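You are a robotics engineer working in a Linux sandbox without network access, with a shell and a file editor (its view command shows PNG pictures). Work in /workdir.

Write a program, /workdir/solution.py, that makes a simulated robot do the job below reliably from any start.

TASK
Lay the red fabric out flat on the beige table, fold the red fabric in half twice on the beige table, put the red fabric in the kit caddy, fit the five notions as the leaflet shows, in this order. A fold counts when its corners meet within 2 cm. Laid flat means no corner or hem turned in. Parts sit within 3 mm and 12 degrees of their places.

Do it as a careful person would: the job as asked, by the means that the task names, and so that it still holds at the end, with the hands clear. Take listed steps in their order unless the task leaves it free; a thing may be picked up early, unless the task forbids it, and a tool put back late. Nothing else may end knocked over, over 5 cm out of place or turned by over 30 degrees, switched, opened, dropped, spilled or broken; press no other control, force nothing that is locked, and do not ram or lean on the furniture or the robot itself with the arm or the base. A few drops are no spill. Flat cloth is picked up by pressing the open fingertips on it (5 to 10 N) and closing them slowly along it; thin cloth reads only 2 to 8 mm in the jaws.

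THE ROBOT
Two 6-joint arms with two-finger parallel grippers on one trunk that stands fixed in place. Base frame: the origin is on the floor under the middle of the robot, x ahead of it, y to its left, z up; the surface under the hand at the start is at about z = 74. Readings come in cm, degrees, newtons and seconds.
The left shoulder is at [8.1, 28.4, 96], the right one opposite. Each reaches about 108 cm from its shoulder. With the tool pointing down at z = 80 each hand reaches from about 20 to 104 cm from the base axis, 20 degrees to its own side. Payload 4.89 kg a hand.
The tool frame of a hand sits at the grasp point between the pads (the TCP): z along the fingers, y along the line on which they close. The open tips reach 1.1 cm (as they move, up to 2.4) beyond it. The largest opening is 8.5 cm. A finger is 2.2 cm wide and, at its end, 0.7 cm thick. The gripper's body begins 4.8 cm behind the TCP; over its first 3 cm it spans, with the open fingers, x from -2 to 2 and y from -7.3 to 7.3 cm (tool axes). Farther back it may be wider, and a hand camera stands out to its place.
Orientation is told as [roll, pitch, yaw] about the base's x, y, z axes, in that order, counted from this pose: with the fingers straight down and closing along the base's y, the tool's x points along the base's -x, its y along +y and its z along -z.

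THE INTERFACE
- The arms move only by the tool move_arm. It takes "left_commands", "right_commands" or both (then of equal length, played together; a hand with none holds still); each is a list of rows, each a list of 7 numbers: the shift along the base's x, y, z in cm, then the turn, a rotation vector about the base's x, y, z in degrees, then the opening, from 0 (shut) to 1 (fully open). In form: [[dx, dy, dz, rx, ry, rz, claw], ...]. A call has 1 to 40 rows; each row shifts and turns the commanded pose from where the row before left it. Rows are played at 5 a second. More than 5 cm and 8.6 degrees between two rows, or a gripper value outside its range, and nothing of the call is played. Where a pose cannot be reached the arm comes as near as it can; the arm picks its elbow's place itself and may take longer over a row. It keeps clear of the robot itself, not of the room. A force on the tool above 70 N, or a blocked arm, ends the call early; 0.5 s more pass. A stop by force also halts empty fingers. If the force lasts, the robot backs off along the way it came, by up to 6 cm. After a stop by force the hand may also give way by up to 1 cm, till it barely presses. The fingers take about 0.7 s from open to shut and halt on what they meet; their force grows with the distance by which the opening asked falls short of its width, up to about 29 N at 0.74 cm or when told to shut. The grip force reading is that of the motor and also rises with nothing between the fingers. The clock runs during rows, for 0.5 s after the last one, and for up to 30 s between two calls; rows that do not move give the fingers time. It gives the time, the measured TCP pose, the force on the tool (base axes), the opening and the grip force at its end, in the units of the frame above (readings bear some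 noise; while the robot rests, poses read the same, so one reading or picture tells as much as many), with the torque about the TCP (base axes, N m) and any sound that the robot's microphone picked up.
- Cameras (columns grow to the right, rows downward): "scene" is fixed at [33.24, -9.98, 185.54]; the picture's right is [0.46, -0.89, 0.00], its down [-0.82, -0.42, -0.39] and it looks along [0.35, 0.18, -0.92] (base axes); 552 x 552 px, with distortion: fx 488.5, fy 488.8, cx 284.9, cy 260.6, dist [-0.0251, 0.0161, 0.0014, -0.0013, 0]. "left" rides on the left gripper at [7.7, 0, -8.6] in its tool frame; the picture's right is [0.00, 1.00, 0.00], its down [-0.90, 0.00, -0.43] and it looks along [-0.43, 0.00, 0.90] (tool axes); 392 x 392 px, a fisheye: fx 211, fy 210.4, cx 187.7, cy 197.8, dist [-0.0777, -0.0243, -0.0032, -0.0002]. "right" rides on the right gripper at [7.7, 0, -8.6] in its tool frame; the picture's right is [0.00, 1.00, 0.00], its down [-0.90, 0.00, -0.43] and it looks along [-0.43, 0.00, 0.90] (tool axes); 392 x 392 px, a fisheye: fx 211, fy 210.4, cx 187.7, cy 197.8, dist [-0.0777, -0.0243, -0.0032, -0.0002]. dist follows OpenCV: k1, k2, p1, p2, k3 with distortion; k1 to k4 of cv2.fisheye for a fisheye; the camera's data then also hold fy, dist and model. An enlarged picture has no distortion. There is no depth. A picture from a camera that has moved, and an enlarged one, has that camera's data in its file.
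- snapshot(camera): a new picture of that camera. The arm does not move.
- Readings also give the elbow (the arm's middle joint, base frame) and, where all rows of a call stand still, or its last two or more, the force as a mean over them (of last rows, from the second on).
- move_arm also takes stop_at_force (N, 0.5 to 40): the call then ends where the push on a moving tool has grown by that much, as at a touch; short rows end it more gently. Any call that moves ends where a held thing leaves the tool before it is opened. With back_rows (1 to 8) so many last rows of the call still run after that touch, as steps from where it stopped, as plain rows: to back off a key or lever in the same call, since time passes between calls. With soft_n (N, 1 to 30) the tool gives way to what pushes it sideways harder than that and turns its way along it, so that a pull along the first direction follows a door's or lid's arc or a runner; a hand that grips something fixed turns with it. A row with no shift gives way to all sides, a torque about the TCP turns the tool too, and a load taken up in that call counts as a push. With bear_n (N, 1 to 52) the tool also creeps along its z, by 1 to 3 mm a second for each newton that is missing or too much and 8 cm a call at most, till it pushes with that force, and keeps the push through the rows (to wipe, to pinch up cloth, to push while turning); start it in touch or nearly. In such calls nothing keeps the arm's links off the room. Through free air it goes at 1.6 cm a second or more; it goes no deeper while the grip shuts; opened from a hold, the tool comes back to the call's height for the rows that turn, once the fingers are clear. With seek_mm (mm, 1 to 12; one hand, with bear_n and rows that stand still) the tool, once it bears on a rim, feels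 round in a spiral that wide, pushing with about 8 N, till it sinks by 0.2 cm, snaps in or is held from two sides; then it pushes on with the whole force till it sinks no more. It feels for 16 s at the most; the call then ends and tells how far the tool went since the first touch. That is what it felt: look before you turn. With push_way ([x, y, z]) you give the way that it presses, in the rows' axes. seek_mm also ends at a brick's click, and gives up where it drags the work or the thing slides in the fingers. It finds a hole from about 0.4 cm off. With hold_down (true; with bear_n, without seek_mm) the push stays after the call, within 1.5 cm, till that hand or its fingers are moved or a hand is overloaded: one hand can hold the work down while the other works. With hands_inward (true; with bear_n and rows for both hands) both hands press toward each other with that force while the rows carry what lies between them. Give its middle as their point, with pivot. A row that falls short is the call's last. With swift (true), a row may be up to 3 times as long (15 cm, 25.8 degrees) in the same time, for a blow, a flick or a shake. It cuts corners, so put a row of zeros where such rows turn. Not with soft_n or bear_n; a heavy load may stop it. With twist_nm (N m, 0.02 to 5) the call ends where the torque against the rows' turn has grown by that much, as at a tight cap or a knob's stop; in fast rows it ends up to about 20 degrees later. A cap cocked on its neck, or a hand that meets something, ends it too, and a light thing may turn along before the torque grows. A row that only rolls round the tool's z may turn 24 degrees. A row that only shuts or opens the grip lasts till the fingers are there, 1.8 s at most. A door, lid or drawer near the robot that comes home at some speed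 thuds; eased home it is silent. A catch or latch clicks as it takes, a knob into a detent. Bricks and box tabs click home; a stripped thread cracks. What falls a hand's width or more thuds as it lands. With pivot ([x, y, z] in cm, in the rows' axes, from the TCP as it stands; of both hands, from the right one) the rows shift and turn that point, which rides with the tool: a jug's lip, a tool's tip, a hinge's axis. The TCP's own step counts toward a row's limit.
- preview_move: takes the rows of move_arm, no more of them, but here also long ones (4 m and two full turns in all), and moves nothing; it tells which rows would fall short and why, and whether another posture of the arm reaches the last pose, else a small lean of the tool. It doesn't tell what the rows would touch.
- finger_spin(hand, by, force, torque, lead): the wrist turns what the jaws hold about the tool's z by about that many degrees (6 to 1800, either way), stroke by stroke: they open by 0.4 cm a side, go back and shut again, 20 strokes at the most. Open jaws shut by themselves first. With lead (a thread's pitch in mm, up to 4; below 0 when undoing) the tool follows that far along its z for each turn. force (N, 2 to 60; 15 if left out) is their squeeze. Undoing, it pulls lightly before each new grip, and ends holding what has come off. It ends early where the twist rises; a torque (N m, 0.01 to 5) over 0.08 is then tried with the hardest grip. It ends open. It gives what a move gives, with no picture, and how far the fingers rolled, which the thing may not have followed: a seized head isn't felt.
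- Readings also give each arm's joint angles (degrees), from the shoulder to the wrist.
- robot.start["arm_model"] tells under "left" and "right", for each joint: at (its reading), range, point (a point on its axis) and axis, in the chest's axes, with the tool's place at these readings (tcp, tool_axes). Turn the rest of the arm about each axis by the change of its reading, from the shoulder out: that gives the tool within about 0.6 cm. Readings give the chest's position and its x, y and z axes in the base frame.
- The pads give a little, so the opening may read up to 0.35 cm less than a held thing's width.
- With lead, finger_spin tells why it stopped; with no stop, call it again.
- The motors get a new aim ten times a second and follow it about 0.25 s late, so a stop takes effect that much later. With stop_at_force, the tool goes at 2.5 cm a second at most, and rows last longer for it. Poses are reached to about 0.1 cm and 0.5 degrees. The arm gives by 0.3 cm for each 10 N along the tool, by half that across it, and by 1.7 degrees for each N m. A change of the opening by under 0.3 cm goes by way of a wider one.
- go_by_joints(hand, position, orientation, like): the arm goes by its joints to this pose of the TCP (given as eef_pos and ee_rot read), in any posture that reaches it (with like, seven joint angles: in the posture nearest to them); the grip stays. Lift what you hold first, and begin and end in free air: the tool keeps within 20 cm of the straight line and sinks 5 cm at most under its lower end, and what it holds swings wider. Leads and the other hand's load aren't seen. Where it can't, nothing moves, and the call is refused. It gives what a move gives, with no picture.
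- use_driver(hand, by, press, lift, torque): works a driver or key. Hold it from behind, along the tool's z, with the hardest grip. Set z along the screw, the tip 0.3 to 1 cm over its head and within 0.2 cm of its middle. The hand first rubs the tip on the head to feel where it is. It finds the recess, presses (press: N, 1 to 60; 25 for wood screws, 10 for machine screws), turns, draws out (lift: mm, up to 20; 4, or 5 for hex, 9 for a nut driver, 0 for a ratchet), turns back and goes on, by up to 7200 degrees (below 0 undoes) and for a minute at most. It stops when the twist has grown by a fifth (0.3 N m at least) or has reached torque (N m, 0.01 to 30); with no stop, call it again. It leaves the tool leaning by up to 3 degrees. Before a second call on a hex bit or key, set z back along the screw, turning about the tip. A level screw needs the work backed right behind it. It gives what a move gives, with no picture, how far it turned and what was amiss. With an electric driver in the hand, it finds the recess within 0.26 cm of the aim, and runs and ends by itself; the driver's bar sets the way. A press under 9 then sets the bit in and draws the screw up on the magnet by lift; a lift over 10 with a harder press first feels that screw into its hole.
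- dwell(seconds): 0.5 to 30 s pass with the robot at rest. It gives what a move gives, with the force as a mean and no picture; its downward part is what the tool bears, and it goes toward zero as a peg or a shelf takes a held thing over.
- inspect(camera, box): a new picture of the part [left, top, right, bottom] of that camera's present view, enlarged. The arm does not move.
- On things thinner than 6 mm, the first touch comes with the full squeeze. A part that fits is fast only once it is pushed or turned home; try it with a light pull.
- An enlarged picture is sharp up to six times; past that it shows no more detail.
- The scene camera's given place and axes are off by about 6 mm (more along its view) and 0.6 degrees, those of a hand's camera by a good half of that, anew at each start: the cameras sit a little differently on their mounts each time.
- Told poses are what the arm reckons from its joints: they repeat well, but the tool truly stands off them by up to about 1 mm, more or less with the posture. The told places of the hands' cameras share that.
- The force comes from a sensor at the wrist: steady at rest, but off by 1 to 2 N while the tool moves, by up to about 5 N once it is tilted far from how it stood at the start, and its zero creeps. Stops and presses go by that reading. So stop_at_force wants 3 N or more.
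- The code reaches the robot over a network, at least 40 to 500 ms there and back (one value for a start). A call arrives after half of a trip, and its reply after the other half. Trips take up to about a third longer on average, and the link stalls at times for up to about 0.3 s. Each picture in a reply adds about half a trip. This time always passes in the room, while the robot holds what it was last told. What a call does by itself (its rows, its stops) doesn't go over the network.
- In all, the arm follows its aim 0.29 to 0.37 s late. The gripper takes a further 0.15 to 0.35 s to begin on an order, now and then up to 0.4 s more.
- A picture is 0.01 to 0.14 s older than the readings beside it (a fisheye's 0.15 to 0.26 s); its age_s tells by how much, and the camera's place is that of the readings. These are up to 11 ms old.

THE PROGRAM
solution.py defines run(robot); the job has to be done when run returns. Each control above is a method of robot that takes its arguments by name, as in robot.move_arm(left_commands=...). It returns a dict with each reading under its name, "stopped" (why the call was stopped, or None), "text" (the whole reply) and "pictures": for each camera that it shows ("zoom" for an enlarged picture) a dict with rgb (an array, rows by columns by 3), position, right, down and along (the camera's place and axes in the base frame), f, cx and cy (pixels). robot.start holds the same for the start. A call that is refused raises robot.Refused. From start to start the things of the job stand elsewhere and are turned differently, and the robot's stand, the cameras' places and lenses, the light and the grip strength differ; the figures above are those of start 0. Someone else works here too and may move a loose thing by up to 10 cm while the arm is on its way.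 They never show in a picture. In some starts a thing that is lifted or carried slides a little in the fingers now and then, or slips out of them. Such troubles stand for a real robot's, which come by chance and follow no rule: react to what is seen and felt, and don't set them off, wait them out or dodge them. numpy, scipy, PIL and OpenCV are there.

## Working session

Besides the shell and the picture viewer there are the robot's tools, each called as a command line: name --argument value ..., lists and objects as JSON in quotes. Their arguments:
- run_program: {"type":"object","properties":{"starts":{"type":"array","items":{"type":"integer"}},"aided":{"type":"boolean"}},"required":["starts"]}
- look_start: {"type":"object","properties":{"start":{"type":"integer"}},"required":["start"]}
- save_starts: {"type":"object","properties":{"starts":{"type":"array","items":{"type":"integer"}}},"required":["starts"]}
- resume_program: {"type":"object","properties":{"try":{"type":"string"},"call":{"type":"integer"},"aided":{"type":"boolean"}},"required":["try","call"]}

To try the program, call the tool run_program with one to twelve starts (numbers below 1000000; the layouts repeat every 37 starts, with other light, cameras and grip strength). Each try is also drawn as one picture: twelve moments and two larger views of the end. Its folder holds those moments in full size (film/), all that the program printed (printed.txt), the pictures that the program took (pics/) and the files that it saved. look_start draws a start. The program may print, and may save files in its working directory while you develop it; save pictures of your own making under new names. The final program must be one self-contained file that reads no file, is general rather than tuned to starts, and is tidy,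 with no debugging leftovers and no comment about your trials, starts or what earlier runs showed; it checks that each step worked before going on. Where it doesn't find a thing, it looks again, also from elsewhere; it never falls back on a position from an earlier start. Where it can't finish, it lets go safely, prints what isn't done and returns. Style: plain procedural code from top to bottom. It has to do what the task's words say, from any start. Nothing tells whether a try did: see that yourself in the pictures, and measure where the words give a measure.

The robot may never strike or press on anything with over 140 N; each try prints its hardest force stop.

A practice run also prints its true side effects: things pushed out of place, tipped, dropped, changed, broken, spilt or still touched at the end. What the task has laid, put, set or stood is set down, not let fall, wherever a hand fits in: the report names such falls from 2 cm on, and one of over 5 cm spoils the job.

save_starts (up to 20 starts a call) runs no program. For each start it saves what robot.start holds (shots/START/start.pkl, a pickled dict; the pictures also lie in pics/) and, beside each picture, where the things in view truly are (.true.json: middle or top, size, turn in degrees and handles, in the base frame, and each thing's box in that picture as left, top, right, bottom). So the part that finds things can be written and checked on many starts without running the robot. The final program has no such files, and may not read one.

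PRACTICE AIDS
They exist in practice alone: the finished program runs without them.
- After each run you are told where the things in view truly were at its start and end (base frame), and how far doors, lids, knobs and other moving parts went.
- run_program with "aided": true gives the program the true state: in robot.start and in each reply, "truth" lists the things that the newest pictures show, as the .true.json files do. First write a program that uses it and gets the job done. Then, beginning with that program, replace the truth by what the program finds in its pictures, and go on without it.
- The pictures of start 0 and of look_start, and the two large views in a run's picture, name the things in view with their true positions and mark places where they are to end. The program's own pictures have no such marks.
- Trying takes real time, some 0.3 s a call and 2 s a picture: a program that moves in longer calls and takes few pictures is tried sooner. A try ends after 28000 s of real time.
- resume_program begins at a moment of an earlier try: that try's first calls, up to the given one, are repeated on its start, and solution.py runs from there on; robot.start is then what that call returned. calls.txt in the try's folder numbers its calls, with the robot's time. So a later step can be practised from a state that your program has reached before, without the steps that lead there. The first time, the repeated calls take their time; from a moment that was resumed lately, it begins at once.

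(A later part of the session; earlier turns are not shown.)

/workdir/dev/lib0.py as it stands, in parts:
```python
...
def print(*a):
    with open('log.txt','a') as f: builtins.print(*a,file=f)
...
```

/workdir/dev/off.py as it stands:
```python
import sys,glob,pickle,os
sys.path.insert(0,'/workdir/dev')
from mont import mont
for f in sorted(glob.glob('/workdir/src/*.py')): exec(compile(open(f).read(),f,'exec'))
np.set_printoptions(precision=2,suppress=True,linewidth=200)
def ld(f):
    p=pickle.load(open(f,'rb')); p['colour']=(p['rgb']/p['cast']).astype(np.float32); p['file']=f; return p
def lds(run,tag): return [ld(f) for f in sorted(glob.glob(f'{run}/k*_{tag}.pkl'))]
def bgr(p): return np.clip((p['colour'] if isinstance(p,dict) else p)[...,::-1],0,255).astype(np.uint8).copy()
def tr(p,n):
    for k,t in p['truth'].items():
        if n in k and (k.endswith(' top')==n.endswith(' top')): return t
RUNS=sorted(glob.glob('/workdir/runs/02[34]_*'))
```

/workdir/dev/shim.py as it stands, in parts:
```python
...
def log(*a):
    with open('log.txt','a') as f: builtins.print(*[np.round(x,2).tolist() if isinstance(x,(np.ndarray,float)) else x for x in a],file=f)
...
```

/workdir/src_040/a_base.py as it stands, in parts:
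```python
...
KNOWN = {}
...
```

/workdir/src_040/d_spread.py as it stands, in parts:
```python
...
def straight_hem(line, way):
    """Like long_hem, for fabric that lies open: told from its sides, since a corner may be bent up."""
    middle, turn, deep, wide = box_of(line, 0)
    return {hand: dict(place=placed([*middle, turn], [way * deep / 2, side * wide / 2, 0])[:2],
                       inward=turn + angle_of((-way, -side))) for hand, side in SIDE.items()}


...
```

```bash
cd /workdir && cat dev/fin.py dev/s.py dev/ed.py dev/f1.py; ls runs | tail -15; ls runs/040_start38 | head -20
```

```text
import sys,re,glob,numpy as np
np.set_printoptions(precision=1,suppress=True)
for r in sorted(sum((glob.glob('runs/%s_*'%a) for a in sys.argv[1:]),[])):
    out=[]
    for l in open(r+'/log.txt'):
        if l.startswith('TRUE look'): C=np.array(eval(re.search(r'\[\[.*\]\]',l).group(0)))
        if l.startswith('> spread_fabric'):
            c=C.mean(0); order=[int(np.argmax((C-c)[:,:2]@d)) for d in((1,-1),(-1,-1),(-1,1),(1,1))]; out=['%s flat z%s'%(order,C[order,2]-74)]
        if l.startswith('> has_size'):
            D=C[order]; d=D[:,None]-D[None]
            if np.linalg.norm(d,axis=2).max()>20: out.append('F1 R%s L%s'%((D[1]-D[0]),(D[2]-D[3])))
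            else: out.append('z%s h%.1f d%.1f'%(D[:,2]-D[:,2].min(),np.linalg.norm(d[...,:2],axis=2).max(),np.linalg.norm(d,axis=2).max()))
    print(r[5:].replace('start',''),' | '.join(out))
import sys,glob,re,os
n=sys.argv[1] if len(sys.argv)>1 else sorted(os.listdir('/workdir/runs'))[-1][:3]
for r in sorted(glob.glob(f'/workdir/runs/{n}*')):
    out=[];last=''
    L=open(r+'/log.txt').read().split('\n')
    for i,l in enumerate(L):
        w=l.split()
        if l.startswith('TRUE'): last=re.sub(r'.*\]\] ','',l); continue
        if re.match(r'\w*(Error|Refused|Cap)',l): out.append('\n  !! '+l[:90]+' @'+','.join([x.split()[-1] for x in L[max(i-30,0):i] if x.startswith('  File') and x.split()[-1] not in('g','guarded')][-4:])+'\n  ')
        if l.startswith('real'): out.append(l)
        if not l.startswith('>'): continue
        res=l.split('-> ')[1]
        if w[1]=='pinch': out.append(w[4][0]+('+' if 'True' in res else '-'))
        elif w[1]=='hang_between_hands': out.append('H%.0f'%float(res))
        elif w[1]=='scoop': out.append('scoop'+w[2]+('+' if 'True' in res else '-'))
        elif w[1]=='get_ready': out.append('ready'+w[2])
        elif w[1]=='spread_fabric': out.append('FLAT %s %s [%s]\n  '%(w[2],w[3],' '.join(last.split()[:2]+last.split()[-2:])))
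        elif w[1]=='has_size': out.append('size%s %s %s [%s]\n  '%(w[2],res.split()[0],re.search(r'\[\[(.*?)\]',res).group(1),' '.join(x for x in last.split() if ':' not in x or float(x[3:])<15)))
        elif w[1]=='lies_in_tray': out.append('tray%s %s [%s]\n  '%(w[2],res.strip(),last))
        elif w[1] in('set_aside','stand_up'): out.append(w[1][-5:]+':'+w[4])
        elif w[1]=='sight_notion' and res.startswith('None'): out.append('?'+w[4][:3])
        elif w[1]=='seat': out.append('@'+l[l.index('['):l.index(']')+1].replace(' ',''))
        elif w[1]=='insert': out.append('%s%s%s'%(w[4],'+' if 'True' in res else ' FAILED',res.split('[')[1].split(',')[0]))
    print('==',r.split('/')[-1],' '.join(out))
def sub(f,*prs):
    f='/workdir/'+f; s=open(f).read()
    for a,b in prs:
        assert a in s,(f,a); s=s.replace(a,b)
    open(f,'w').write(s)
def fn(f,name,new):
    import re
    f='/workdir/'+f; s=open(f).read()
    a=s.index('def %s('%name); m=re.search(r'\n\n\n',s[a:]); b=a+m.start() if m else len(s.rstrip('\n'))
    s=s[:a]+new.strip('\n')+s[b:] if new.strip() else s[:a-3]+s[b:]
    open(f,'w').write(s)
import sys,re,glob,numpy as np
np.set_printoptions(precision=1,suppress=True)
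for r in sorted(sum((glob.glob('runs/%s_*'%a) for a in sys.argv[1:]),[])):
    L=open(r+'/log.txt').read().split('\n')
    ks=[i for i,l in enumerate(L) if l.startswith('> scoop') and "'left'" in l and "'right'" in l]
    if not ks: continue
    k=ks[-1]; T=np.array([*[eval(l[6:]) for l in L if l.startswith('STATE')][0]['table'],74])
    C=lambda l:np.array(eval(re.search(r'\[\[.*\]\]',l).group(0)))-T
    A=C([l for l in L[:k] if l.startswith('TRUE')][-1]); B,D=[C(l) for l in L[k:] if l.startswith('TRUE')][:2]
    o=[int(np.argmax((A-A.mean(0))[:,:2]@d)) for d in((1,-1),(-1,-1),(-1,1),(1,1))]; A,B,D=A[o],B[o],D[o]
    m=re.findall(r'\] \[(.*?)\] F(\[.*?\]) o([\d.]+)',L[k-1])
    s=r[5:].replace('start','').ljust(7)+'T%.0f'%T[0]
    for f,n,mm in((3,2,m[0]),(0,1,m[1])):
        e=eval(mm[0]); s+=' | rot %3.0f %3.0f o%s near%4.1f z%4.1f shift %4.1f off %4.1f %4.1f'%(e[0],e[1],mm[2],A[n,0],A[n,2],B[f,0]-A[f,0],*(D[n]-D[f])[:2])
    print(s)
037_start8
038_start8
039_start8
040_start38
040_start39
040_start40
040_start41
040_start42
040_start43
040_start46
040_start48
040_start50
040_start51
040_start53
040_start54
calls.txt
film
film.png
k047_fab.pkl
k070_fab.pkl
k083_fab.pkl
k098_fab.pkl
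k122_fab.pkl
k129_fab.pkl
k139_fab.pkl
k158_fab.pkl
k168_fab.pkl
k186_fab.pkl
k199_fab.pkl
k207_fab.pkl
k220_fab.pkl
k228_fab.pkl
k246_fab.pkl
k259_fab.pkl
k266_fab.pkl
```

```bash
cd /workdir && python3 dev/s.py 040 | cut -c1-420 | grep -v '^  *size\|^  *tray' | head -50; cat dev/fab.py
```

```text
== 040_start38 ready#66 r+ l+ H49 l+ H42 H41 FLAT #158 t268 [30:29.7 21:28.3 1.0 74.5]
   scoop#179+ size#199 True 46.65, 15.47 [30:0.5 21:2.0 0.51 75.2]
   scoop#212+ size#228 True 23.55, 15.81 [30:0.2 21:2.0 32:0.8 01:2.2 31:2.4 02:0.6 0.26 75.6]
   scoop#251+ size#259 True 23.6, 15.74 [30:0.3 21:2.1 32:0.6 01:2.3 31:2.5 02:0.3 0.26 76.7]
   tape+1.12 @[0.07,3.17] pincushion+1.12 @[0.07,5.1] chalk+1.06 @[0.16,3.49] glue+1.1 @[0.22,3.76] thimble+2.12 @[0.08,3.2] real 1089.17 sim 736.9
== 040_start39 aside:chalk aside:tape ready#103 r+ 
  !! RuntimeError: a pose is out of reach @spread_fabric,spread_fabric,put_fabric_down,move
   tape+1.1 @[0.12,3.16] ?pin pincushion+1.17 @[0.08,5.14] chalk+1.12 @[0.06,3.4] glue+1.1 @[0.05,3.74] thimble+2.18 @[0.02,3.18] real 1198.13 sim 633.4
== 040_start40 aside:chalk ready#84 r+ l+ H44 l+ H37 H0 l+ H49 l+ H38 H38 r+ H49 r+ H42 H41 l+ H49 l+ H40 H41 FLAT #320 t633 [30:29.6 21:29.7 1.0 74.6]
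   scoop#348+ size#368 True 47.3, 15.97 [30:1.8 21:0.3 0.5 75.5]
   scoop#381+ size#397 True 24.12, 15.75 [30:1.6 21:0.4 32:0.6 01:2.3 31:1.0 02:2.0 0.26 76.3]
   scoop#424+ size#432 True 23.7, 15.79 [30:1.3 21:0.7 32:0.4 01:1.9 31:0.9 02:1.6 0.26 77.4]
   ?tap tape+1.12 @[0.08,3.1] pincushion+1.12 @[0.11,5.07] chalk+1.11 @[0.01,3.48] aside:thimble nd_up:glue glue+1.13 @[0.17,3.71] thimble+2.19 @[0.07,3.05] real 1956.6 sim 1210.1
== 040_start41 aside:thimble ready#81 r+ l- l+ H49 l+ H40 H40 r+ l+ H43 FLAT #268 t551 [30:29.5 21:29.9 1.0 74.5]
   scoop#289+ size#309 True 46.33, 15.2 [30:0.9 21:0.2 0.51 75.5]
   scoop#322+ size#338 True 23.21, 15.43 [30:0.7 21:0.2 32:0.3 01:1.2 31:0.5 02:1.0 0.26 75.8]
   scoop#361+ size#370 True 23.32, 15.88 [30:0.6 21:0.1 32:0.6 01:1.2 31:0.7 02:1.1 0.26 76.6]
   tape+1.13 @[0.09,3.18] pincushion+1.04 @[0.05,5.06] chalk+1.06 @[0.14,3.48] glue+1.07 @[0.23,3.75] thimble+2.18 @[0.04,3.13] real 1610.12 sim 1069.0
== 040_start42 aside:pincushion nd_up:glue aside:glue ready#117 r+ l- l+ H49 l+ H42 H41 FLAT #217 t476 [30:29.6 21:29.7 0.99 75.2]
   scoop#233+ size#253 True 46.64, 15.43 [30:0.3 21:0.8 0.5 75.0]
   scoop#266+ size#282 True 23.68, 15.89 [30:1.5 21:0.5 32:0.9 01:1.2 31:0.6 02:0.8 0.26 76.1]
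   scoop#305+ size#313 True 23.3, 16.08 [30:1.4 21:0.6 32:0.4 01:1.8 31:0.8 02:1.5 0.26 77.1]
   tape+1.12 @[0.05,3.19] pincushion+1.14 @[0.09,5.13] chalk+1.12 @[0.16,3.44] glue+1.14 @[0.29,3.83] thimble+2.2 @[0.09,3.18] real 1402.49 sim 1096.7
== 040_start43 aside:tape ready#81 r+ 
  !! RuntimeError: a pose is out of reach @spread_fabric,spread_fabric,put_fabric_down,move
   tape FAILED1.78 aside:tape tape+1.12 @[0.04,3.17] pincushion FAILED3.32 aside:pincushion pincushion+1.13 @[0.08,5.14] chalk+1.1 @[0.09,3.54] glue+0.98 @[0.16,3.75] thimble+2.32 @[0.05,3.14] real 1438.51 sim 702.2
== 040_start46 aside:glue aside:chalk ready#96 r+ l+ H49 l+ H39 H38 r+ l- l+ H49 l+ H42 H41 FLAT #310 t650 [30:29.4 21:29.5 0.98 75.2]
   scoop#337+ size#357 True 46.67, 15.34 [30:0.8 21:1.1 0.5 75.5]
   scoop#370+ size#386 True 23.24, 15.7 [30:0.6 21:0.3 32:0.6 01:0.2 31:0.5 02:0.5 0.25 75.9]
   scoop#409+ size#418 True 23.3, 15.9 [30:0.7 21:0.7 32:1.1 01:0.2 31:0.5 02:0.9 0.26 76.7]
   tape+1.09 @[0.09,3.18] pincushion+1.08 @[0.02,5.16] chalk+1.13 @[0.14,3.61] glue+1.07 @[0.14,3.83] thimble+2.24 @[0.09,3.09] real 1759.38 sim 1143.0
== 040_start48 aside:chalk ready#84 r+ l+ H43 l+ H42 H43 r+ H49 r+ H42 H43 FLAT #223 t416 [30:29.6 21:29.7 1.0 74.5]
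   scoop#240+ size#260 True 46.75, 15.37 [30:0.4 21:1.6 0.52 75.4]
   scoop#273+ size#289 True 23.66, 15.8 [30:1.0 21:0.7 32:1.0 01:1.0 31:0.3 02:0.9 0.26 76.1]
   scoop#312+ size#321 True 23.54, 16.05 [30:0.9 21:0.6 32:1.2 01:0.5 31:0.6 02:0.8 0.26 76.9]
   tape+1.12 @[0.06,3.17] pincushion+1.07 @[0.05,5.16] chalk+1.11 @[0.15,3.5] glue+1.09 @[0.13,3.69] thimble+2.22 @[0.01,3.25] real 1382.05 sim 899.6
== 040_start50 aside:tape ready#81 r+ l+ H49 l+ H42 H42 FLAT #200 t396 [30:29.7 21:29.6 1.0 74.6]
   scoop#233+ size#253 True 46.86, 15.28 [30:0.9 21:0.6 0.51 75.6]
   scoop#266+ size#282 True 23.64, 15.8 [30:0.7 21:0.4 32:0.9 01:1.4 31:0.9 02:1.4 0.26 75.7]
   scoop#305+ size#314 True 23.18, 15.89 [30:0.4 21:0.3 32:0.4 01:0.9 31:0.7 02:0.8 0.26 76.6]
   tape+1.09 @[0.04,3.2] pincushion+1.16 @[0.07,5.18] chalk+1.06 @[0.14,3.52] glue+0.99 @[0.2,3.74] thimble+2.21 @[0.15,3.27] real 1304.3 sim 906.6
== 040_start51 aside:pincushion aside:chalk ready#99 r+ l+ H45 l+ H34 H34 r+ H49 r+ H42 H41 FLAT #231 t450 [30:29.6 21:29.5 1.0 74.7]
   scoop#250+ size#270 True 47.3, 15.94 [30:0.2 21:1.8 0.51 75.6]
   scoop#283+ size#299 True 23.96, 15.94 [30:0.9 21:1.5 32:0.7 01:1.7 31:1.2 02:0.8 0.26 75.9]
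   scoop#322+ size#331 True 23.4, 16.32 [30:1.0 21:1.3 32:0.5 01:2.1 31:1.5 02:1.0 0.26 77.1]
   tape+1.13 @[0.04,3.19] pincushion+1.09 @[0.08,5.14] chalk+1.1 @[0.05,3.47] glue+1.05 @[0.15,3.74] thimble+2.21 @[0.06,3.24] real 1425.02 sim 952.6
== 040_start53 aside:chalk aside:tape ready#96 r+ l+ H49 l+ H41 H40 FLAT #191 t346 [30:29.7 21:29.3 1.0 74.7]
   scoop#211+ size#231 True 46.68, 15.41 [30:0.5 21:0.6 0.51 75.3]
   scoop#244+ size#260 True 23.53, 15.81 [30:0.2 21:0.3 32:0.9 01:0.6 31:0.8 02:0.8 0.26 75.7]
   scoop#284+ size#294 True 23.23, 15.78 [30:0.3 21:0.3 32:0.8 01:0.7 31:0.8 02:0.6 0.26 76.7]
from t1 import *
# usage: fab.py cols scale run:from:to ...
cols,sc=int(sys.argv[1]),float(sys.argv[2])
ims=[];lab=[]
for a in sys.argv[3:]:
    r,lo,hi=a.split(':'); r='runs/'+r
    for p in sorted(lds(r,'fab'),key=lambda p:p['call']):
        if int(lo)<=p['call']<=int(hi):
            T=np.array(p['known']['table']); ims.append(draw(p,p['line'],T,sc)[:int(48*sc)]); lab.append(r.split('start')[-1]+' #%d'%p['call'])
mont(ims,cols,'v/a.png',lab)
```

```bash
cd /workdir && for r in 39 43; do echo == $r; awk '/^> get_ready/{f=1} f{print} /^RuntimeError/{if(f)exit}' runs/040_start$r/log.txt | grep -v '^  File\|^    ' | cut -c1-230 | head -40; done; python3 dev/fab.py 3 6 040_start39:100:135 040_start43:78:110
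```

```text
== 39
> get_ready #103 t159 -> None None
  #104 t=163 l13 [65.62, 33.07, 104.05] [0.2, 0.0, 0.1] F[-0.3, -0.9, -0.8] o8.52 r13 [65.58, -52.92, 104.05] [0.2, -0.1, -0.2] F[-0.8, 0.1, -0.7] o8.52
  #106 t=166 r10 [75.53, -18.83, 103.95] [0.2, -0.1, -0.2] F[-0.4, -0.3, 0.3] o8.52
TRUE look#107 area 288 [[82.0, -12.6, 74.3], [79.8, 4.2, 74.6], [79.8, -9.4, 78.6], [69.5, -20.8, 74.1]] 30:15.0 21:14.2 32:16.0 01:16.9 31:27.0 02:5.8 0.2 80.5
  #108 t=170 r12 [70.71, -19.28, 77.59] [-0.2, 0.1, 51.2] F[-0.4, -0.2, -0.1] o4.04
  #109 t=172 r9 [70.66, -19.21, 76.43] [-0.2, 0.1, 51.2] F[-0.1, -0.4, 1.4] o4.04 stopped in row 7 (right hand): the force on the tool changed by as much as was asked; the commanded pose now lies on the row's line, as far along as
  #110 t=176 r13 [70.7, -19.2, 76.6] [-0.4, 0.1, 59.1] F[0.9, 0.9, 4.1] o0.20
  #111 t=178 r5 [70.61, -19.17, 79.35] [-0.2, 0.3, 59.0] F[-0.2, 0.7, -1.0] o0.20
> pinch #111 t178 right {'place': [69.48, -20.66], 'inward': 51.1, 'angle': 98.55} -> True 
  #112 t=179 l5 [65.59, 33.15, 104.05] [0.1, -0.1, 0.2] F[-0.7, 0.1, 0.1] o8.52
  #113 t=184 r16 [72.63, -19.96, 136.1] [-34.1, -14.9, 94.7] F[-0.7, 1.1, -0.2] o0.20
  #114 t=187 r14 [72.57, -19.94, 136.05] [-34.5, -14.9, 94.9] F[-1.2, 2.0, 0.7] o0.20
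  #116 t=194 r26 [72.6, -54.84, 104.05] [-16.5, -7.5, 91.1] F[-0.7, 0.5, 0.5] o0.20
  #117 t=195 l1 [65.54, 33.14, 104.01] [0.1, -0.1, 0.2] F[-1.3, -0.1, 0.6] o8.52
  #119 t=198 l11 [73.53, -3.84, 99.95] [0.0, 0.1, -0.2] F[-0.8, 0.8, 0.6] o8.52
TRUE look#120 area 0 [[72.0, -55.5, 77.6], [68.6, -58.4, 58.5], [81.6, -50.0, 68.8], [73.2, -56.5, 101.8]] 30:24.3 21:18.6 32:34.7 01:19.6 31:43.6 02:14.1 0.13 103.5
> take_hem_end #120 t198 left -> False 
  #121 t=202 l13 [65.52, 33.19, 104.01] [-0.2, 0.0, -0.2] F[-0.7, -1.1, -0.6] o8.52
  #122 t=206 r15 [72.51, -19.9, 136.01] [-34.3, -14.9, 94.9] F[-1.6, 1.6, -0.1] o0.20
  #123 t=210 r14 [72.51, -19.89, 136.01] [-34.4, -14.9, 94.5] F[-1.6, 1.6, -0.2] o0.20
  #125 t=216 r26 [72.53, -54.78, 104.01] [-16.6, -7.2, 91.4] F[-0.8, 1.1, 0.0] o0.20
  #126 t=217 l1 [65.52, 33.13, 103.99] [0.0, 0.1, -0.1] F[-0.2, -0.3, 0.5] o8.52
  #128 t=221 l11 [73.54, -3.88, 100.03] [0.0, 0.1, -0.1] F[-0.9, 0.5, 0.0] o8.52
TRUE look#129 area 0 [[72.0, -55.5, 77.4], [68.9, -59.0, 58.7], [81.0, -49.2, 68.7], [73.2, -56.5, 101.7]] 30:24.4 21:18.5 32:34.7 01:19.3 31:43.3 02:14.0 0.13 103.5
> take_hem_end #129 t221 left -> False 
  #130 t=225 l13 [65.53, 33.12, 103.99] [-0.2, 0.0, -0.1] F[-0.4, -0.6, 0.1] o8.52
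  #131 t=229 r15 [72.64, -19.86, 136.07] [-34.5, -15.1, 94.8] F[-1.3, 1.4, -0.2] o0.20
  #132 t=232 r14 [72.56, -19.81, 136.02] [-34.7, -15.3, 94.4] F[-1.3, 1.0, 0.0] o0.20
  #134 t=239 r26 [72.6, -54.84, 104.07] [-16.5, -7.5, 91.4] F[-0.3, 0.7, 0.3] o0.20
  #135 t=240 l1 [65.55, 33.12, 103.99] [0.0, -0.1, 0.3] F[-0.2, 0.0, -0.3] o8.52
  #137 t=243 l11 [73.52, -3.89, 100.02] [0.0, -0.3, -0.1] F[-1.5, -0.1, -1.0] o8.52
TRUE look#138 area 0 [[72.4, -55.9, 77.4], [69.8, -59.4, 58.9], [80.1, -48.5, 68.6], [73.2, -56.6, 101.7]] 30:24.3 21:17.9 32:34.8 01:19.0 31:43.0 02:13.8 0.13 103.5
> take_hem_end #138 t243 left -> False 
  #139 t=248 l13 [65.67, 33.18, 103.99] [0.0, 0.0, -0.1] F[-0.8, 0.2, -0.3] o8.52
  #140 t=251 r15 [72.57, -19.89, 135.99] [-33.9, -14.7, 94.2] F[-1.4, 1.2, 0.2] o0.20
  #141 t=255 r14 [72.54, -19.88, 135.99] [-34.6, -14.7, 94.4] F[-0.8, 0.7, 0.4] o0.20
  #143 t=262 r26 [72.58, -54.93, 103.97] [-16.3, -7.6, 91.2] F[-0.7, 0.9, 0.0] o0.20
  #144 t=263 l1 [65.62, 33.11, 104.01] [0.0, 0.1, 0.0] F[-0.4, -0.4, -0.5] o8.52
  #146 t=266 l11 [73.56, -3.9, 99.93] [0.0, 0.1, 0.0] F[-1.5, 0.1, -0.2] o8.52
TRUE look#147 area 0 [[72.4, -55.3, 77.2], [69.8, -59.3, 59.0], [79.8, -47.7, 68.6], [73.2, -56.6, 101.7]] 30:24.5 21:18.1 32:34.9 01:18.8 31:42.9 02:13.7 0.13 103.5
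== 43
> get_ready #81 t118 -> None None
  #82 t=123 l13 [55.36, 27.98, 104.09] [0.0, 0.1, 0.0] F[0.3, -0.2, 0.5] o8.47 r13 [55.38, -57.98, 104.0] [0.3, 0.1, -0.3] F[0.3, 0.9, -0.3] o8.51
  #84 t=126 r10 [65.38, -23.97, 103.94] [0.3, 0.1, 0.2] F[0.4, 0.8, 0.0] o8.51
TRUE look#85 area 281 [[73.8, -20.8, 75.3], [74.1, -4.6, 74.1], [66.1, -21.0, 78.4], [62.0, -28.2, 74.1]] 30:14.0 21:18.7 32:9.3 01:16.2 31:26.5 02:8.3 0.19 80.5
  #86 t=130 r12 [63.49, -27.08, 77.62] [-0.1, 0.0, 47.7] F[0.6, 0.9, -0.1] o3.95
  #87 t=132 r9 [63.53, -27.07, 76.36] [-0.2, 0.0, 47.7] F[0.1, 1.0, 1.4] o3.95 stopped in row 8 (right hand): the force on the tool changed by as much as was asked; the commanded pose now lies on the row's line, as far along as t
  #88 t=136 r13 [63.51, -27.06, 76.52] [-0.7, -0.2, 55.9] F[0.7, 1.8, 4.1] o0.27
  #89 t=138 r5 [63.49, -27.06, 79.3] [-0.5, 0.0, 55.8] F[0.5, 0.7, -0.1] o0.27
> pinch #89 t138 right {'place': [62.26, -28.42], 'inward': 47.94, 'angle': 89.2} -> True 
  #90 t=140 l5 [55.34, 28.04, 103.98] [0.0, 0.1, 0.1] F[-0.2, -0.6, 0.2] o8.47
  #91 t=144 r16 [62.28, -24.96, 136.08] [-34.2, -15.0, 94.7] F[0.3, 1.6, -1.4] o0.27
  #92 t=147 r14 [62.25, -24.94, 136.03] [-34.2, -15.0, 94.6] F[1.1, 1.7, -1.3] o0.27
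  #94 t=154 r26 [62.39, -59.95, 103.98] [-16.8, -7.3, 91.2] F[0.3, 1.9, -0.4] o0.27
  #95 t=155 l1 [55.33, 28.05, 104.01] [0.0, 0.1, 0.0] F[-0.1, -0.4, 0.6] o8.47
  #97 t=158 l11 [63.32, -8.96, 99.93] [0.0, 0.1, 0.1] F[-0.5, -0.1, 0.5] o8.47
TRUE look#98 area 0 [[60.0, -59.5, 78.8], [56.5, -59.6, 58.3], [62.1, -54.5, 67.2], [63.1, -61.5, 101.3]] 30:22.8 21:11.7 32:34.8 01:20.8 31:43.5 02:12.8 0.12 104.4
> take_hem_end #98 t158 left -> False 
  #99 t=162 l13 [55.31, 28.12, 103.99] [-0.3, 0.0, 0.0] F[-0.2, -0.8, 0.6] o8.47
  #100 t=166 r15 [62.36, -25.05, 136.05] [-34.4, -14.8, 94.6] F[1.2, 2.1, -1.3] o0.27
  #101 t=170 r14 [62.34, -25.04, 136.04] [-34.7, -14.8, 94.8] F[0.4, 1.7, -0.8] o0.27
  #103 t=176 r26 [62.34, -59.89, 103.99] [-16.2, -7.5, 91.1] F[0.2, 1.5, 0.0] o0.27
  #104 t=177 l1 [55.33, 28.03, 103.97] [0.0, -0.1, 0.1] F[-0.2, 0.2, 0.0] o8.47
  #106 t=181 l11 [63.28, -8.95, 100.05] [0.0, 0.0, -0.3] F[-0.1, -0.1, 0.5] o8.47
TRUE look#107 area 0 [[60.0, -59.1, 78.8], [56.3, -60.1, 58.0], [61.9, -54.7, 67.1], [63.0, -61.4, 101.3]] 30:22.8 21:12.0 32:34.9 01:21.2 31:43.8 02:12.6 0.13 104.4
> take_hem_end #107 t181 left -> False 
  #108 t=185 l13 [55.38, 28.05, 104.0] [-0.1, -0.1, 0.1] F[0.0, -0.4, 0.4] o8.47
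  #109 t=189 r15 [62.38, -25.05, 136.0] [-34.6, -15.2, 94.3] F[1.2, 2.2, -1.3] o0.27
  #110 t=193 r14 [62.38, -25.0, 135.93] [-34.6, -14.9, 94.4] F[0.7, 2.2, -0.8] o0.27
  #112 t=199 r26 [62.34, -59.94, 104.06] [-16.9, -7.5, 91.2] F[0.0, 1.7, -0.7] o0.27
  #113 t=200 l1 [55.43, 28.01, 103.99] [0.0, -0.2, 0.0] F[0.0, 0.0, 0.6] o8.47
  #115 t=204 l11 [63.28, -8.96, 100.07] [0.0, 0.2, 0.1] F[0.0, 0.1, 0.2] o8.47
TRUE look#116 area 0 [[59.7, -58.7, 78.8], [56.3, -60.0, 58.0], [61.5, -55.0, 67.1], [63.1, -61.5, 101.3]] 30:22.9 21:11.6 32:34.8 01:21.1 31:43.9 02:12.4 0.13 104.4
> take_hem_end #116 t204 left -> False 
  #117 t=208 l13 [55.4, 28.02, 104.0] [-0.3, 0.1, 0.1] F[0.3, 0.1, 0.1] o8.47
  #118 t=211 r15 [62.34, -24.9, 136.03] [-34.2, -14.5, 94.4] F[0.7, 2.4, -1.0] o0.27
  #119 t=215 r14 [62.33, -24.95, 136.03] [-34.6, -14.7, 94.4] F[0.9, 2.4, -0.8] o0.27
  #121 t=222 r26 [62.37, -59.93, 104.02] [-16.6, -7.5, 91.1] F[0.8, 1.7, -0.5] o0.27
  #122 t=223 l1 [55.43, 28.03, 103.98] [0.0, 0.0, 0.2] F[0.2, 0.0, 0.0] o8.47
  #124 t=226 l11 [63.28, -8.94, 100.0] [0.1, -0.2, -0.3] F[0.6, 0.1, 0.1] o8.47
TRUE look#125 area 0 [[59.8, -58.3, 78.6], [56.1, -60.2, 58.0], [61.8, -55.0, 67.1], [63.1, -61.5, 101.4]] 30:23.3 21:11.9 32:34.9 01:21.0 31:44.0 02:12.1 0.13 104.4
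```

View /workdir/v/a.png

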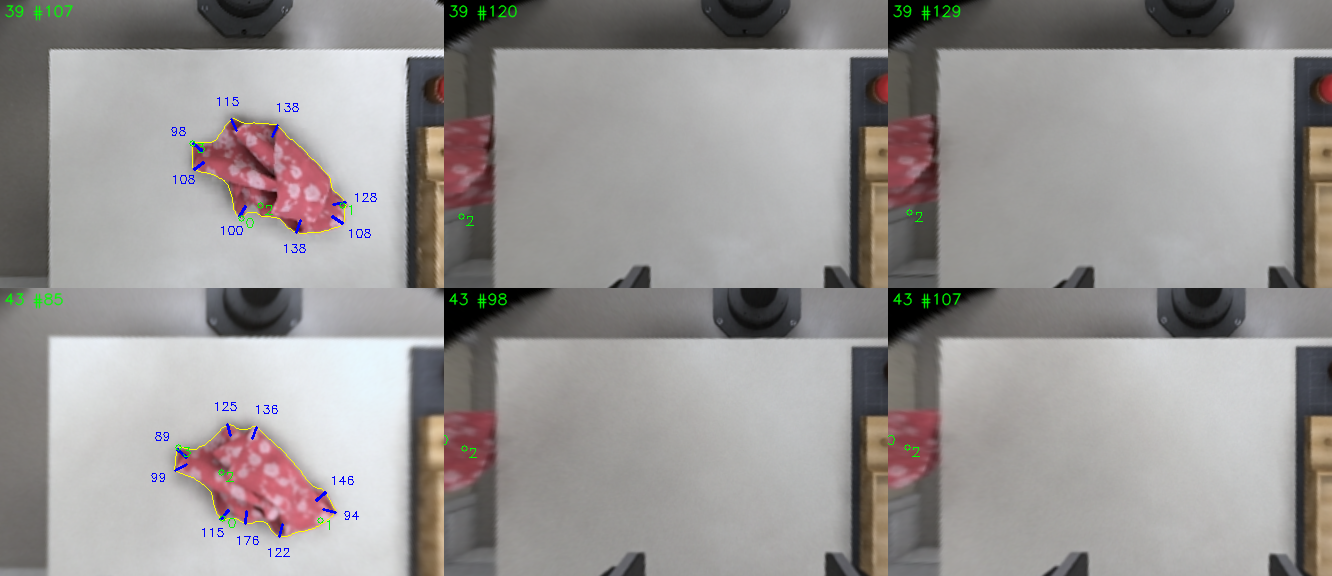

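```bash
cd /workdir && head -20 dev/t1.py; cat > dev/fl.py <<'E'
from t1 import *
import re
for r in sorted(sum((glob.glob('runs/%s_*'%a) for a in sys.argv[1:]),[])):
    for l in open(r+'/log.txt'):
        if l.startswith('TRUE look'): last=l
        if l.startswith('> spread_fabric'):
            n=int(l.split()[2][1:])
            p=[p for p in lds(r,'fab') if p['call']==n]
            if not p: continue
            p=p[0]; line=p['line']; KNOWN['table']=np.array(p['known']['table'])
            C=np.array(eval(re.search(r'\[\[.*\]\]',last).group(0)))
            cs=[c["place"] for way in (1,-1) for c in straight_hem(line,way).values()]
            d=[cv2.pointPolygonTest(line.astype(np.float32),c.tolist(),True) for c in cs]
            k=[np.linalg.norm(C[:,:2]-c,axis=1).argmin() for c in cs]
            print(r[5:].ljust(12),np.round(d,2),np.round([np.linalg.norm(C[i,:2]-c) for i,c in zip(k,cs)],1),np.round(C[k,2]-74,1),'<<<' if min(d)<-0.55 else '')
E
cd dev >/dev/null; cd ..; python3 dev/fl.py 034 036 037 040
```

```text
from off import *
ims=[];lab=[]
def draw(p,line,T,sc=8):
    pts=grid(T-8,T+(48,66),0.3,1/sc); im=bgr(sample(p,p['colour'],pts))
    px=lambda q:tuple(int(v) for v in ((np.array(q[:2])-(T-8))*sc)[::-1])
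    if line is not None:
        cv2.polylines(im,[np.array([px(q) for q in line])],True,(0,255,255),1)
        for t in tips_of(line):
            cv2.line(im,px(t['place']),px(t['place']+2*heading(t['inward'])),(255,0,0),2); cv2.putText(im,'%d'%t['angle'],px(t['place']-3*heading(t['inward'])+(0.5,-1.5)),0,0.4,(255,0,0),1)
        KNOWN['table']=T; e=long_hem(line,1)
        if e: cv2.line(im,px(e['left']['place']),px(e['right']['place']),(255,255,255),1)
    t=tr(p,'red fabric')
    if t:
      for i,c in enumerate(t['own_corners']):
        cv2.circle(im,px(c),3,(0,255,0),1); cv2.putText(im,str(i),px(np.array(c[:2])+(1.5,0.7)),0,0.45,(0,255,0),1)
    return im
if __name__=='__main__':
  for r in RUNS:
    p=lds(r,'heap')[0]; T=np.array(tr(p,'kit caddy')['centre'][:2])-(27.6,74.85)
    line=fabric_outline(p,T-8,T+(48,66),0.3); print(r,area_of(line),cv2.contourArea(line.astype(np.float32),True),outermost_tip(line,'right'),tr(p,'red fabric')['own_corners'][3])
034_start0   [-0.04  0.11  0.16  0.03] [0.8 0.6 0.2 0.3] [0.9 0.1 0.1 0.1] 
034_start13  [-0.02 -0.15  0.1   0.31] [0.1 0.1 0.5 0.6] [0.1 0.1 1.5 0.4] 
034_start3   [-0.24  0.07  0.12 -0.06] [0.6 0.8 0.5 0.5] [0.1 0.1 0.4 0.1] 
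034_start5   [-0.19 -0.28  0.05  0.19] [0.1 0.2 0.3 0.9] [0.1 0.1 0.1 0.1] 
034_start7   [-0.51  0.19 -0.04 -0.31] [0.7 0.4 0.  0.9] [0.3 0.5 0.1 0.1] 
034_start9   [ 0.02 -0.39 -0.05 -0.03] [0.1 0.4 0.4 0.4] [0.1 0.1 0.8 0.1] 
034_start9   [-0.42  0.37  0.08 -0.  ] [0.8 0.4 0.2 0.5] [0.1 1.3 0.1 0.1] 
034_start9   [ 0.18 -0.1   0.03  0.13] [0.6 0.5 1.1 0.1] [0.3 0.3 1.7 0.1] 
034_start9   [-0.88  0.29  0.1  -0.24] [2.4 0.6 0.4 0.4] [0.1 1.  0.4 0.2] <<<
034_start9   [-0.97  0.38 -0.04 -0.14] [2.2 0.4 0.2 0.2] [0.1 0.7 0.1 0.2] <<<
036_start0   [-0.27 -0.01  0.08 -0.09] [0.2 0.3 0.3 0.3] [0.1 0.1 0.1 0.1] 
036_start1   [-0.16 -0.21  0.06  0.21] [0.4 0.3 0.4 0.5] [0.1 0.1 0.1 0.4] 
036_start13  [ 0.09 -0.05  0.01  0.04] [0.4 0.2 0.3 0.4] [0.2 0.1 0.1 0.1] 
036_start16  [-0.01  0.05  0.37  0.1 ] [0.2 0.4 0.3 0.6] [0.1 0.1 0.4 0.1] 
036_start17  [-0.75 -0.08  0.14  0.23] [1.9 0.4 0.3 0.4] [1.4 0.1 0.9 0.8] <<<
036_start2   [-0.14 -0.39 -0.16  0.08] [0.1 0.1 0.1 0.5] [0.1 0.1 0.1 0.1] 
036_start3   [-0.13 -0.03  0.1   0.24] [0.3 0.2 0.5 0.3] [0.1 0.1 0.3 0.4] 
036_start4   [-0.26 -0.33  0.39 -0.02] [1.4 0.3 0.6 0.4] [1.5 0.1 1.7 0.1] 
036_start5   [ 0.02 -0.2   0.31 -0.06] [0.5 0.4 0.2 0.6] [1.4 0.1 0.9 0.1] 
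036_start6   [-0.21 -0.17  0.38  0.04] [0.2 0.2 0.5 0.2] [0.1 0.1 0.3 0.1] 
036_start8   [-0.08 -0.09  0.13  0.19] [0.4 0.3 0.3 0.4] [0.1 0.1 0.4 0.1] 
036_start9   [-0.45 -0.06  0.12  0.11] [0.5 0.1 0.2 0.2] [0.1 0.1 0.1 0.1] 
037_start0   [-0.02  0.32  0.   -0.16] [0.1 0.  0.2 0.3] [0.1 1.  0.1 0.1] 
037_start10  [-0.27 -0.06  0.29  0.08] [1.8 0.4 0.4 0.1] [1.9 0.1 0.3 0.1] 
037_start14  [-0.39 -0.14  0.18  0.12] [0.3 0.4 0.4 0.2] [0.1 0.1 0.1 0.7] 
037_start15  [-0.28  0.14  0.22 -0.13] [0.3 0.2 0.4 0. ] [0.1 0.1 1.4 0.1] 
037_start16  [ 0.31  0.13  0.19 -0.02] [0.3 0.4 0.4 0.4] [1.  0.4 0.3 0.1] 
037_start17  [ 0.19 -0.36  0.26 -0.1 ] [0.3 0.3 0.4 0.4] [0.7 0.1 0.6 0.1] 
037_start18  [-0.17 -0.01  0.22 -0.08] [0.4 0.5 0.6 0.3] [0.1 0.1 0.2 0.1] 
037_start19  [ 0.06  0.04  0.26 -0.06] [0.3 0.5 0.4 0.2] [0.8 0.1 0.1 0.1] 
037_start6   [-0.37 -0.3   0.27  0.3 ] [0.3 0.2 0.5 0.2] [0.1 0.1 0.1 0.8] 
037_start7   [ 0.07 -0.06  0.48 -0.13] [1.1 0.2 0.2 0.4] [1.5 0.1 1.3 0.6] 
037_start8   [ 0.13 -0.28 -0.11  0.49] [0.6 0.1 0.3 0.6] [0.1 0.1 0.1 0.7] 
040_start38  [-1.02 -0.04  0.15 -0.03] [2.  0.1 0.3 0.1] [0.1 0.1 0.1 0.1] <<<
040_start40  [-0.09 -0.06  0.28 -0.07] [0.3 0.1 0.5 0.2] [0.1 0.1 0.1 0.2] 
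040_start41  [ 0.14 -0.19 -0.25  0.06] [0.5 0.2 0.5 0.3] [0.3 0.1 0.2 0.2] 
040_start42  [ 0.36 -0.12 -0.07  0.72] [0.5 0.3 0.2 0.3] [0.1 0.1 0.3 0.9] 
040_start46  [ 0.1  -0.13  0.03  0.23] [0.6 0.5 0.4 0.8] [0.2 1.  0.1 0.2] 
040_start48  [ 0.1  -0.29  0.03  0.09] [0.2 0.2 0.3 0.2] [0.3 0.1 0.1 0.1] 
040_start50  [-0.16 -0.1  -0.06  0.26] [0.1 0.3 0.5 0.4] [0.1 0.1 0.1 0.6] 
040_start51  [-0.26 -0.07  0.11  0.17] [0.4 0.2 0.4 0.2] [0.1 0.1 0.1 0.5] 
040_start53  [-0.6  -0.12  0.22  0.35] [0.6 0.3 0.3 0.3] [0.1 0.1 0.3 0.7] <<<
040_start54  [-0.32 -0.18 -0.26  0.16] [0.3 0.3 0.2 0.4] [0.1 0.1 0.1 0.1] 
```

```bash
cd /workdir && grep -h '^TRUE\|^> pinch' runs/040_start38/log.txt | cut -c1-170 | head -14; cat dev/zc.py; python3 dev/zc.py 5 040_start38:122:1 040_start38:129:1 040_start38:139:1 040_start38:158:1 040_start38:168:1
```

```text
TRUE look#47 area 286 [[67.5, -11.2, 74.6], [58.5, 4.8, 74.6], [62.2, -9.7, 78.7], [61.6, -21.8, 74.1]] 30:12.1 21:15.5 32:13.0 01:18.4 31:26.8 02:6.9 0.2 81.1
TRUE look#70 area 287 [[67.5, -11.2, 74.6], [58.5, 4.8, 74.6], [62.2, -9.7, 78.7], [61.6, -21.8, 74.1]] 30:12.1 21:15.5 32:13.0 01:18.4 31:26.8 02:6.9 0.2 81.1
> pinch #74 t81 right {'place': [61.56, -21.78], 'inward': 87.21, 'angle': 87.49} -> True 
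TRUE look#83 area 261 [[53.7, -46.1, 75.3], [53.1, -21.4, 74.1], [57.3, -42.9, 68.4], [58.0, -51.2, 102.4]] 30:27.9 21:22.6 32:35.0 01:24.7 31:41.4 02:8.4 0.29 103.6
> pinch #87 t110 left {'place': [53.21, -21.41], 'inward': -95.58, 'angle': 85.18} 1.85 -> True 
TRUE look#98 area 845 [[43.5, -22.8, 74.1], [69.4, 12.8, 74.3], [46.2, -3.4, 74.1], [67.6, -37.9, 77.5]] 30:28.6 21:28.3 32:40.7 01:44.0 31:50.8 02:19.6 0.59 77.7
> pinch #102 t146 left {'place': [46.21, -3.39], 'inward': -9.59, 'angle': 90.43} 1.85 -> True 
TRUE look#122 area 1276 [[64.9, -35.2, 74.1], [62.8, 8.9, 74.1], [35.6, 9.8, 74.3], [36.9, -34.2, 71.6]] 30:28.1 21:27.2 32:44.1 01:44.1 31:50.3 02:53.7 0.94 75.8
TRUE look#129 area 1254 [[64.9, -35.2, 74.1], [62.8, 8.9, 74.1], [35.6, 9.3, 73.3], [36.9, -34.2, 71.6]] 30:28.1 21:27.2 32:43.6 01:44.1 31:50.3 02:53.3 0.94 75.7
TRUE look#139 area 1359 [[70.8, -34.9, 74.1], [70.3, 9.3, 74.1], [42.3, 11.5, 74.1], [41.1, -34.0, 74.1]] 30:29.7 21:28.1 32:45.5 01:44.2 31:52.2 02:54.5 1.0 74.7
TRUE look#158 area 1359 [[70.8, -34.9, 74.1], [70.4, 9.4, 74.1], [42.2, 11.5, 74.1], [41.1, -33.9, 74.1]] 30:29.7 21:28.3 32:45.4 01:44.3 31:52.3 02:54.5 1.0 74.5
TRUE look#168 area 1357 [[66.5, -34.8, 74.1], [65.0, 9.4, 74.1], [36.7, 10.9, 74.0], [37.0, -34.7, 73.3]] 30:29.5 21:28.3 32:45.6 01:44.2 31:52.2 02:54.6 1.0 74.4
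TRUE look#186 area 693 [[66.4, -34.8, 74.1], [65.0, 9.4, 74.1], [66.4, 10.7, 75.1], [66.6, -34.4, 74.5]] 30:0.6 21:2.2 32:45.1 01:44.2 31:43.8 02:45.5 0.51 75.2
TRUE look#199 area 693 [[66.4, -34.8, 74.1], [65.0, 9.4, 74.1], [66.5, 10.7, 74.6], [66.7, -34.4, 74.3]] 30:0.5 21:2.0 32:45.1 01:44.2 31:43.8 02:45.5 0.51 75.2
from off import *
# zc.py cols run:call:corner
ims=[];lab=[]
for a in sys.argv[2:]:
    r,n,k=a.split(':'); p=ld(glob.glob(f'runs/{r}/k{int(n):03d}_fab.pkl')[0]); t=tr(p,'red fabric'); c=np.array(t['own_corners'][int(k)][:2])
    pts=grid(c-(9,7),c+(4,7),0.3,0.055); im=bgr(sample(p,p['colour'],pts))
    for i,q in enumerate(t['own_corners']): cv2.circle(im,tuple(int(v) for v in ((np.array(q[:2])-(c-(9,7)))/0.055)[::-1]),2,(0,255,0),1)
    ims.append(im); lab.append(a[9:])
mont(ims,int(sys.argv[1]),'v/a.png',lab)
```

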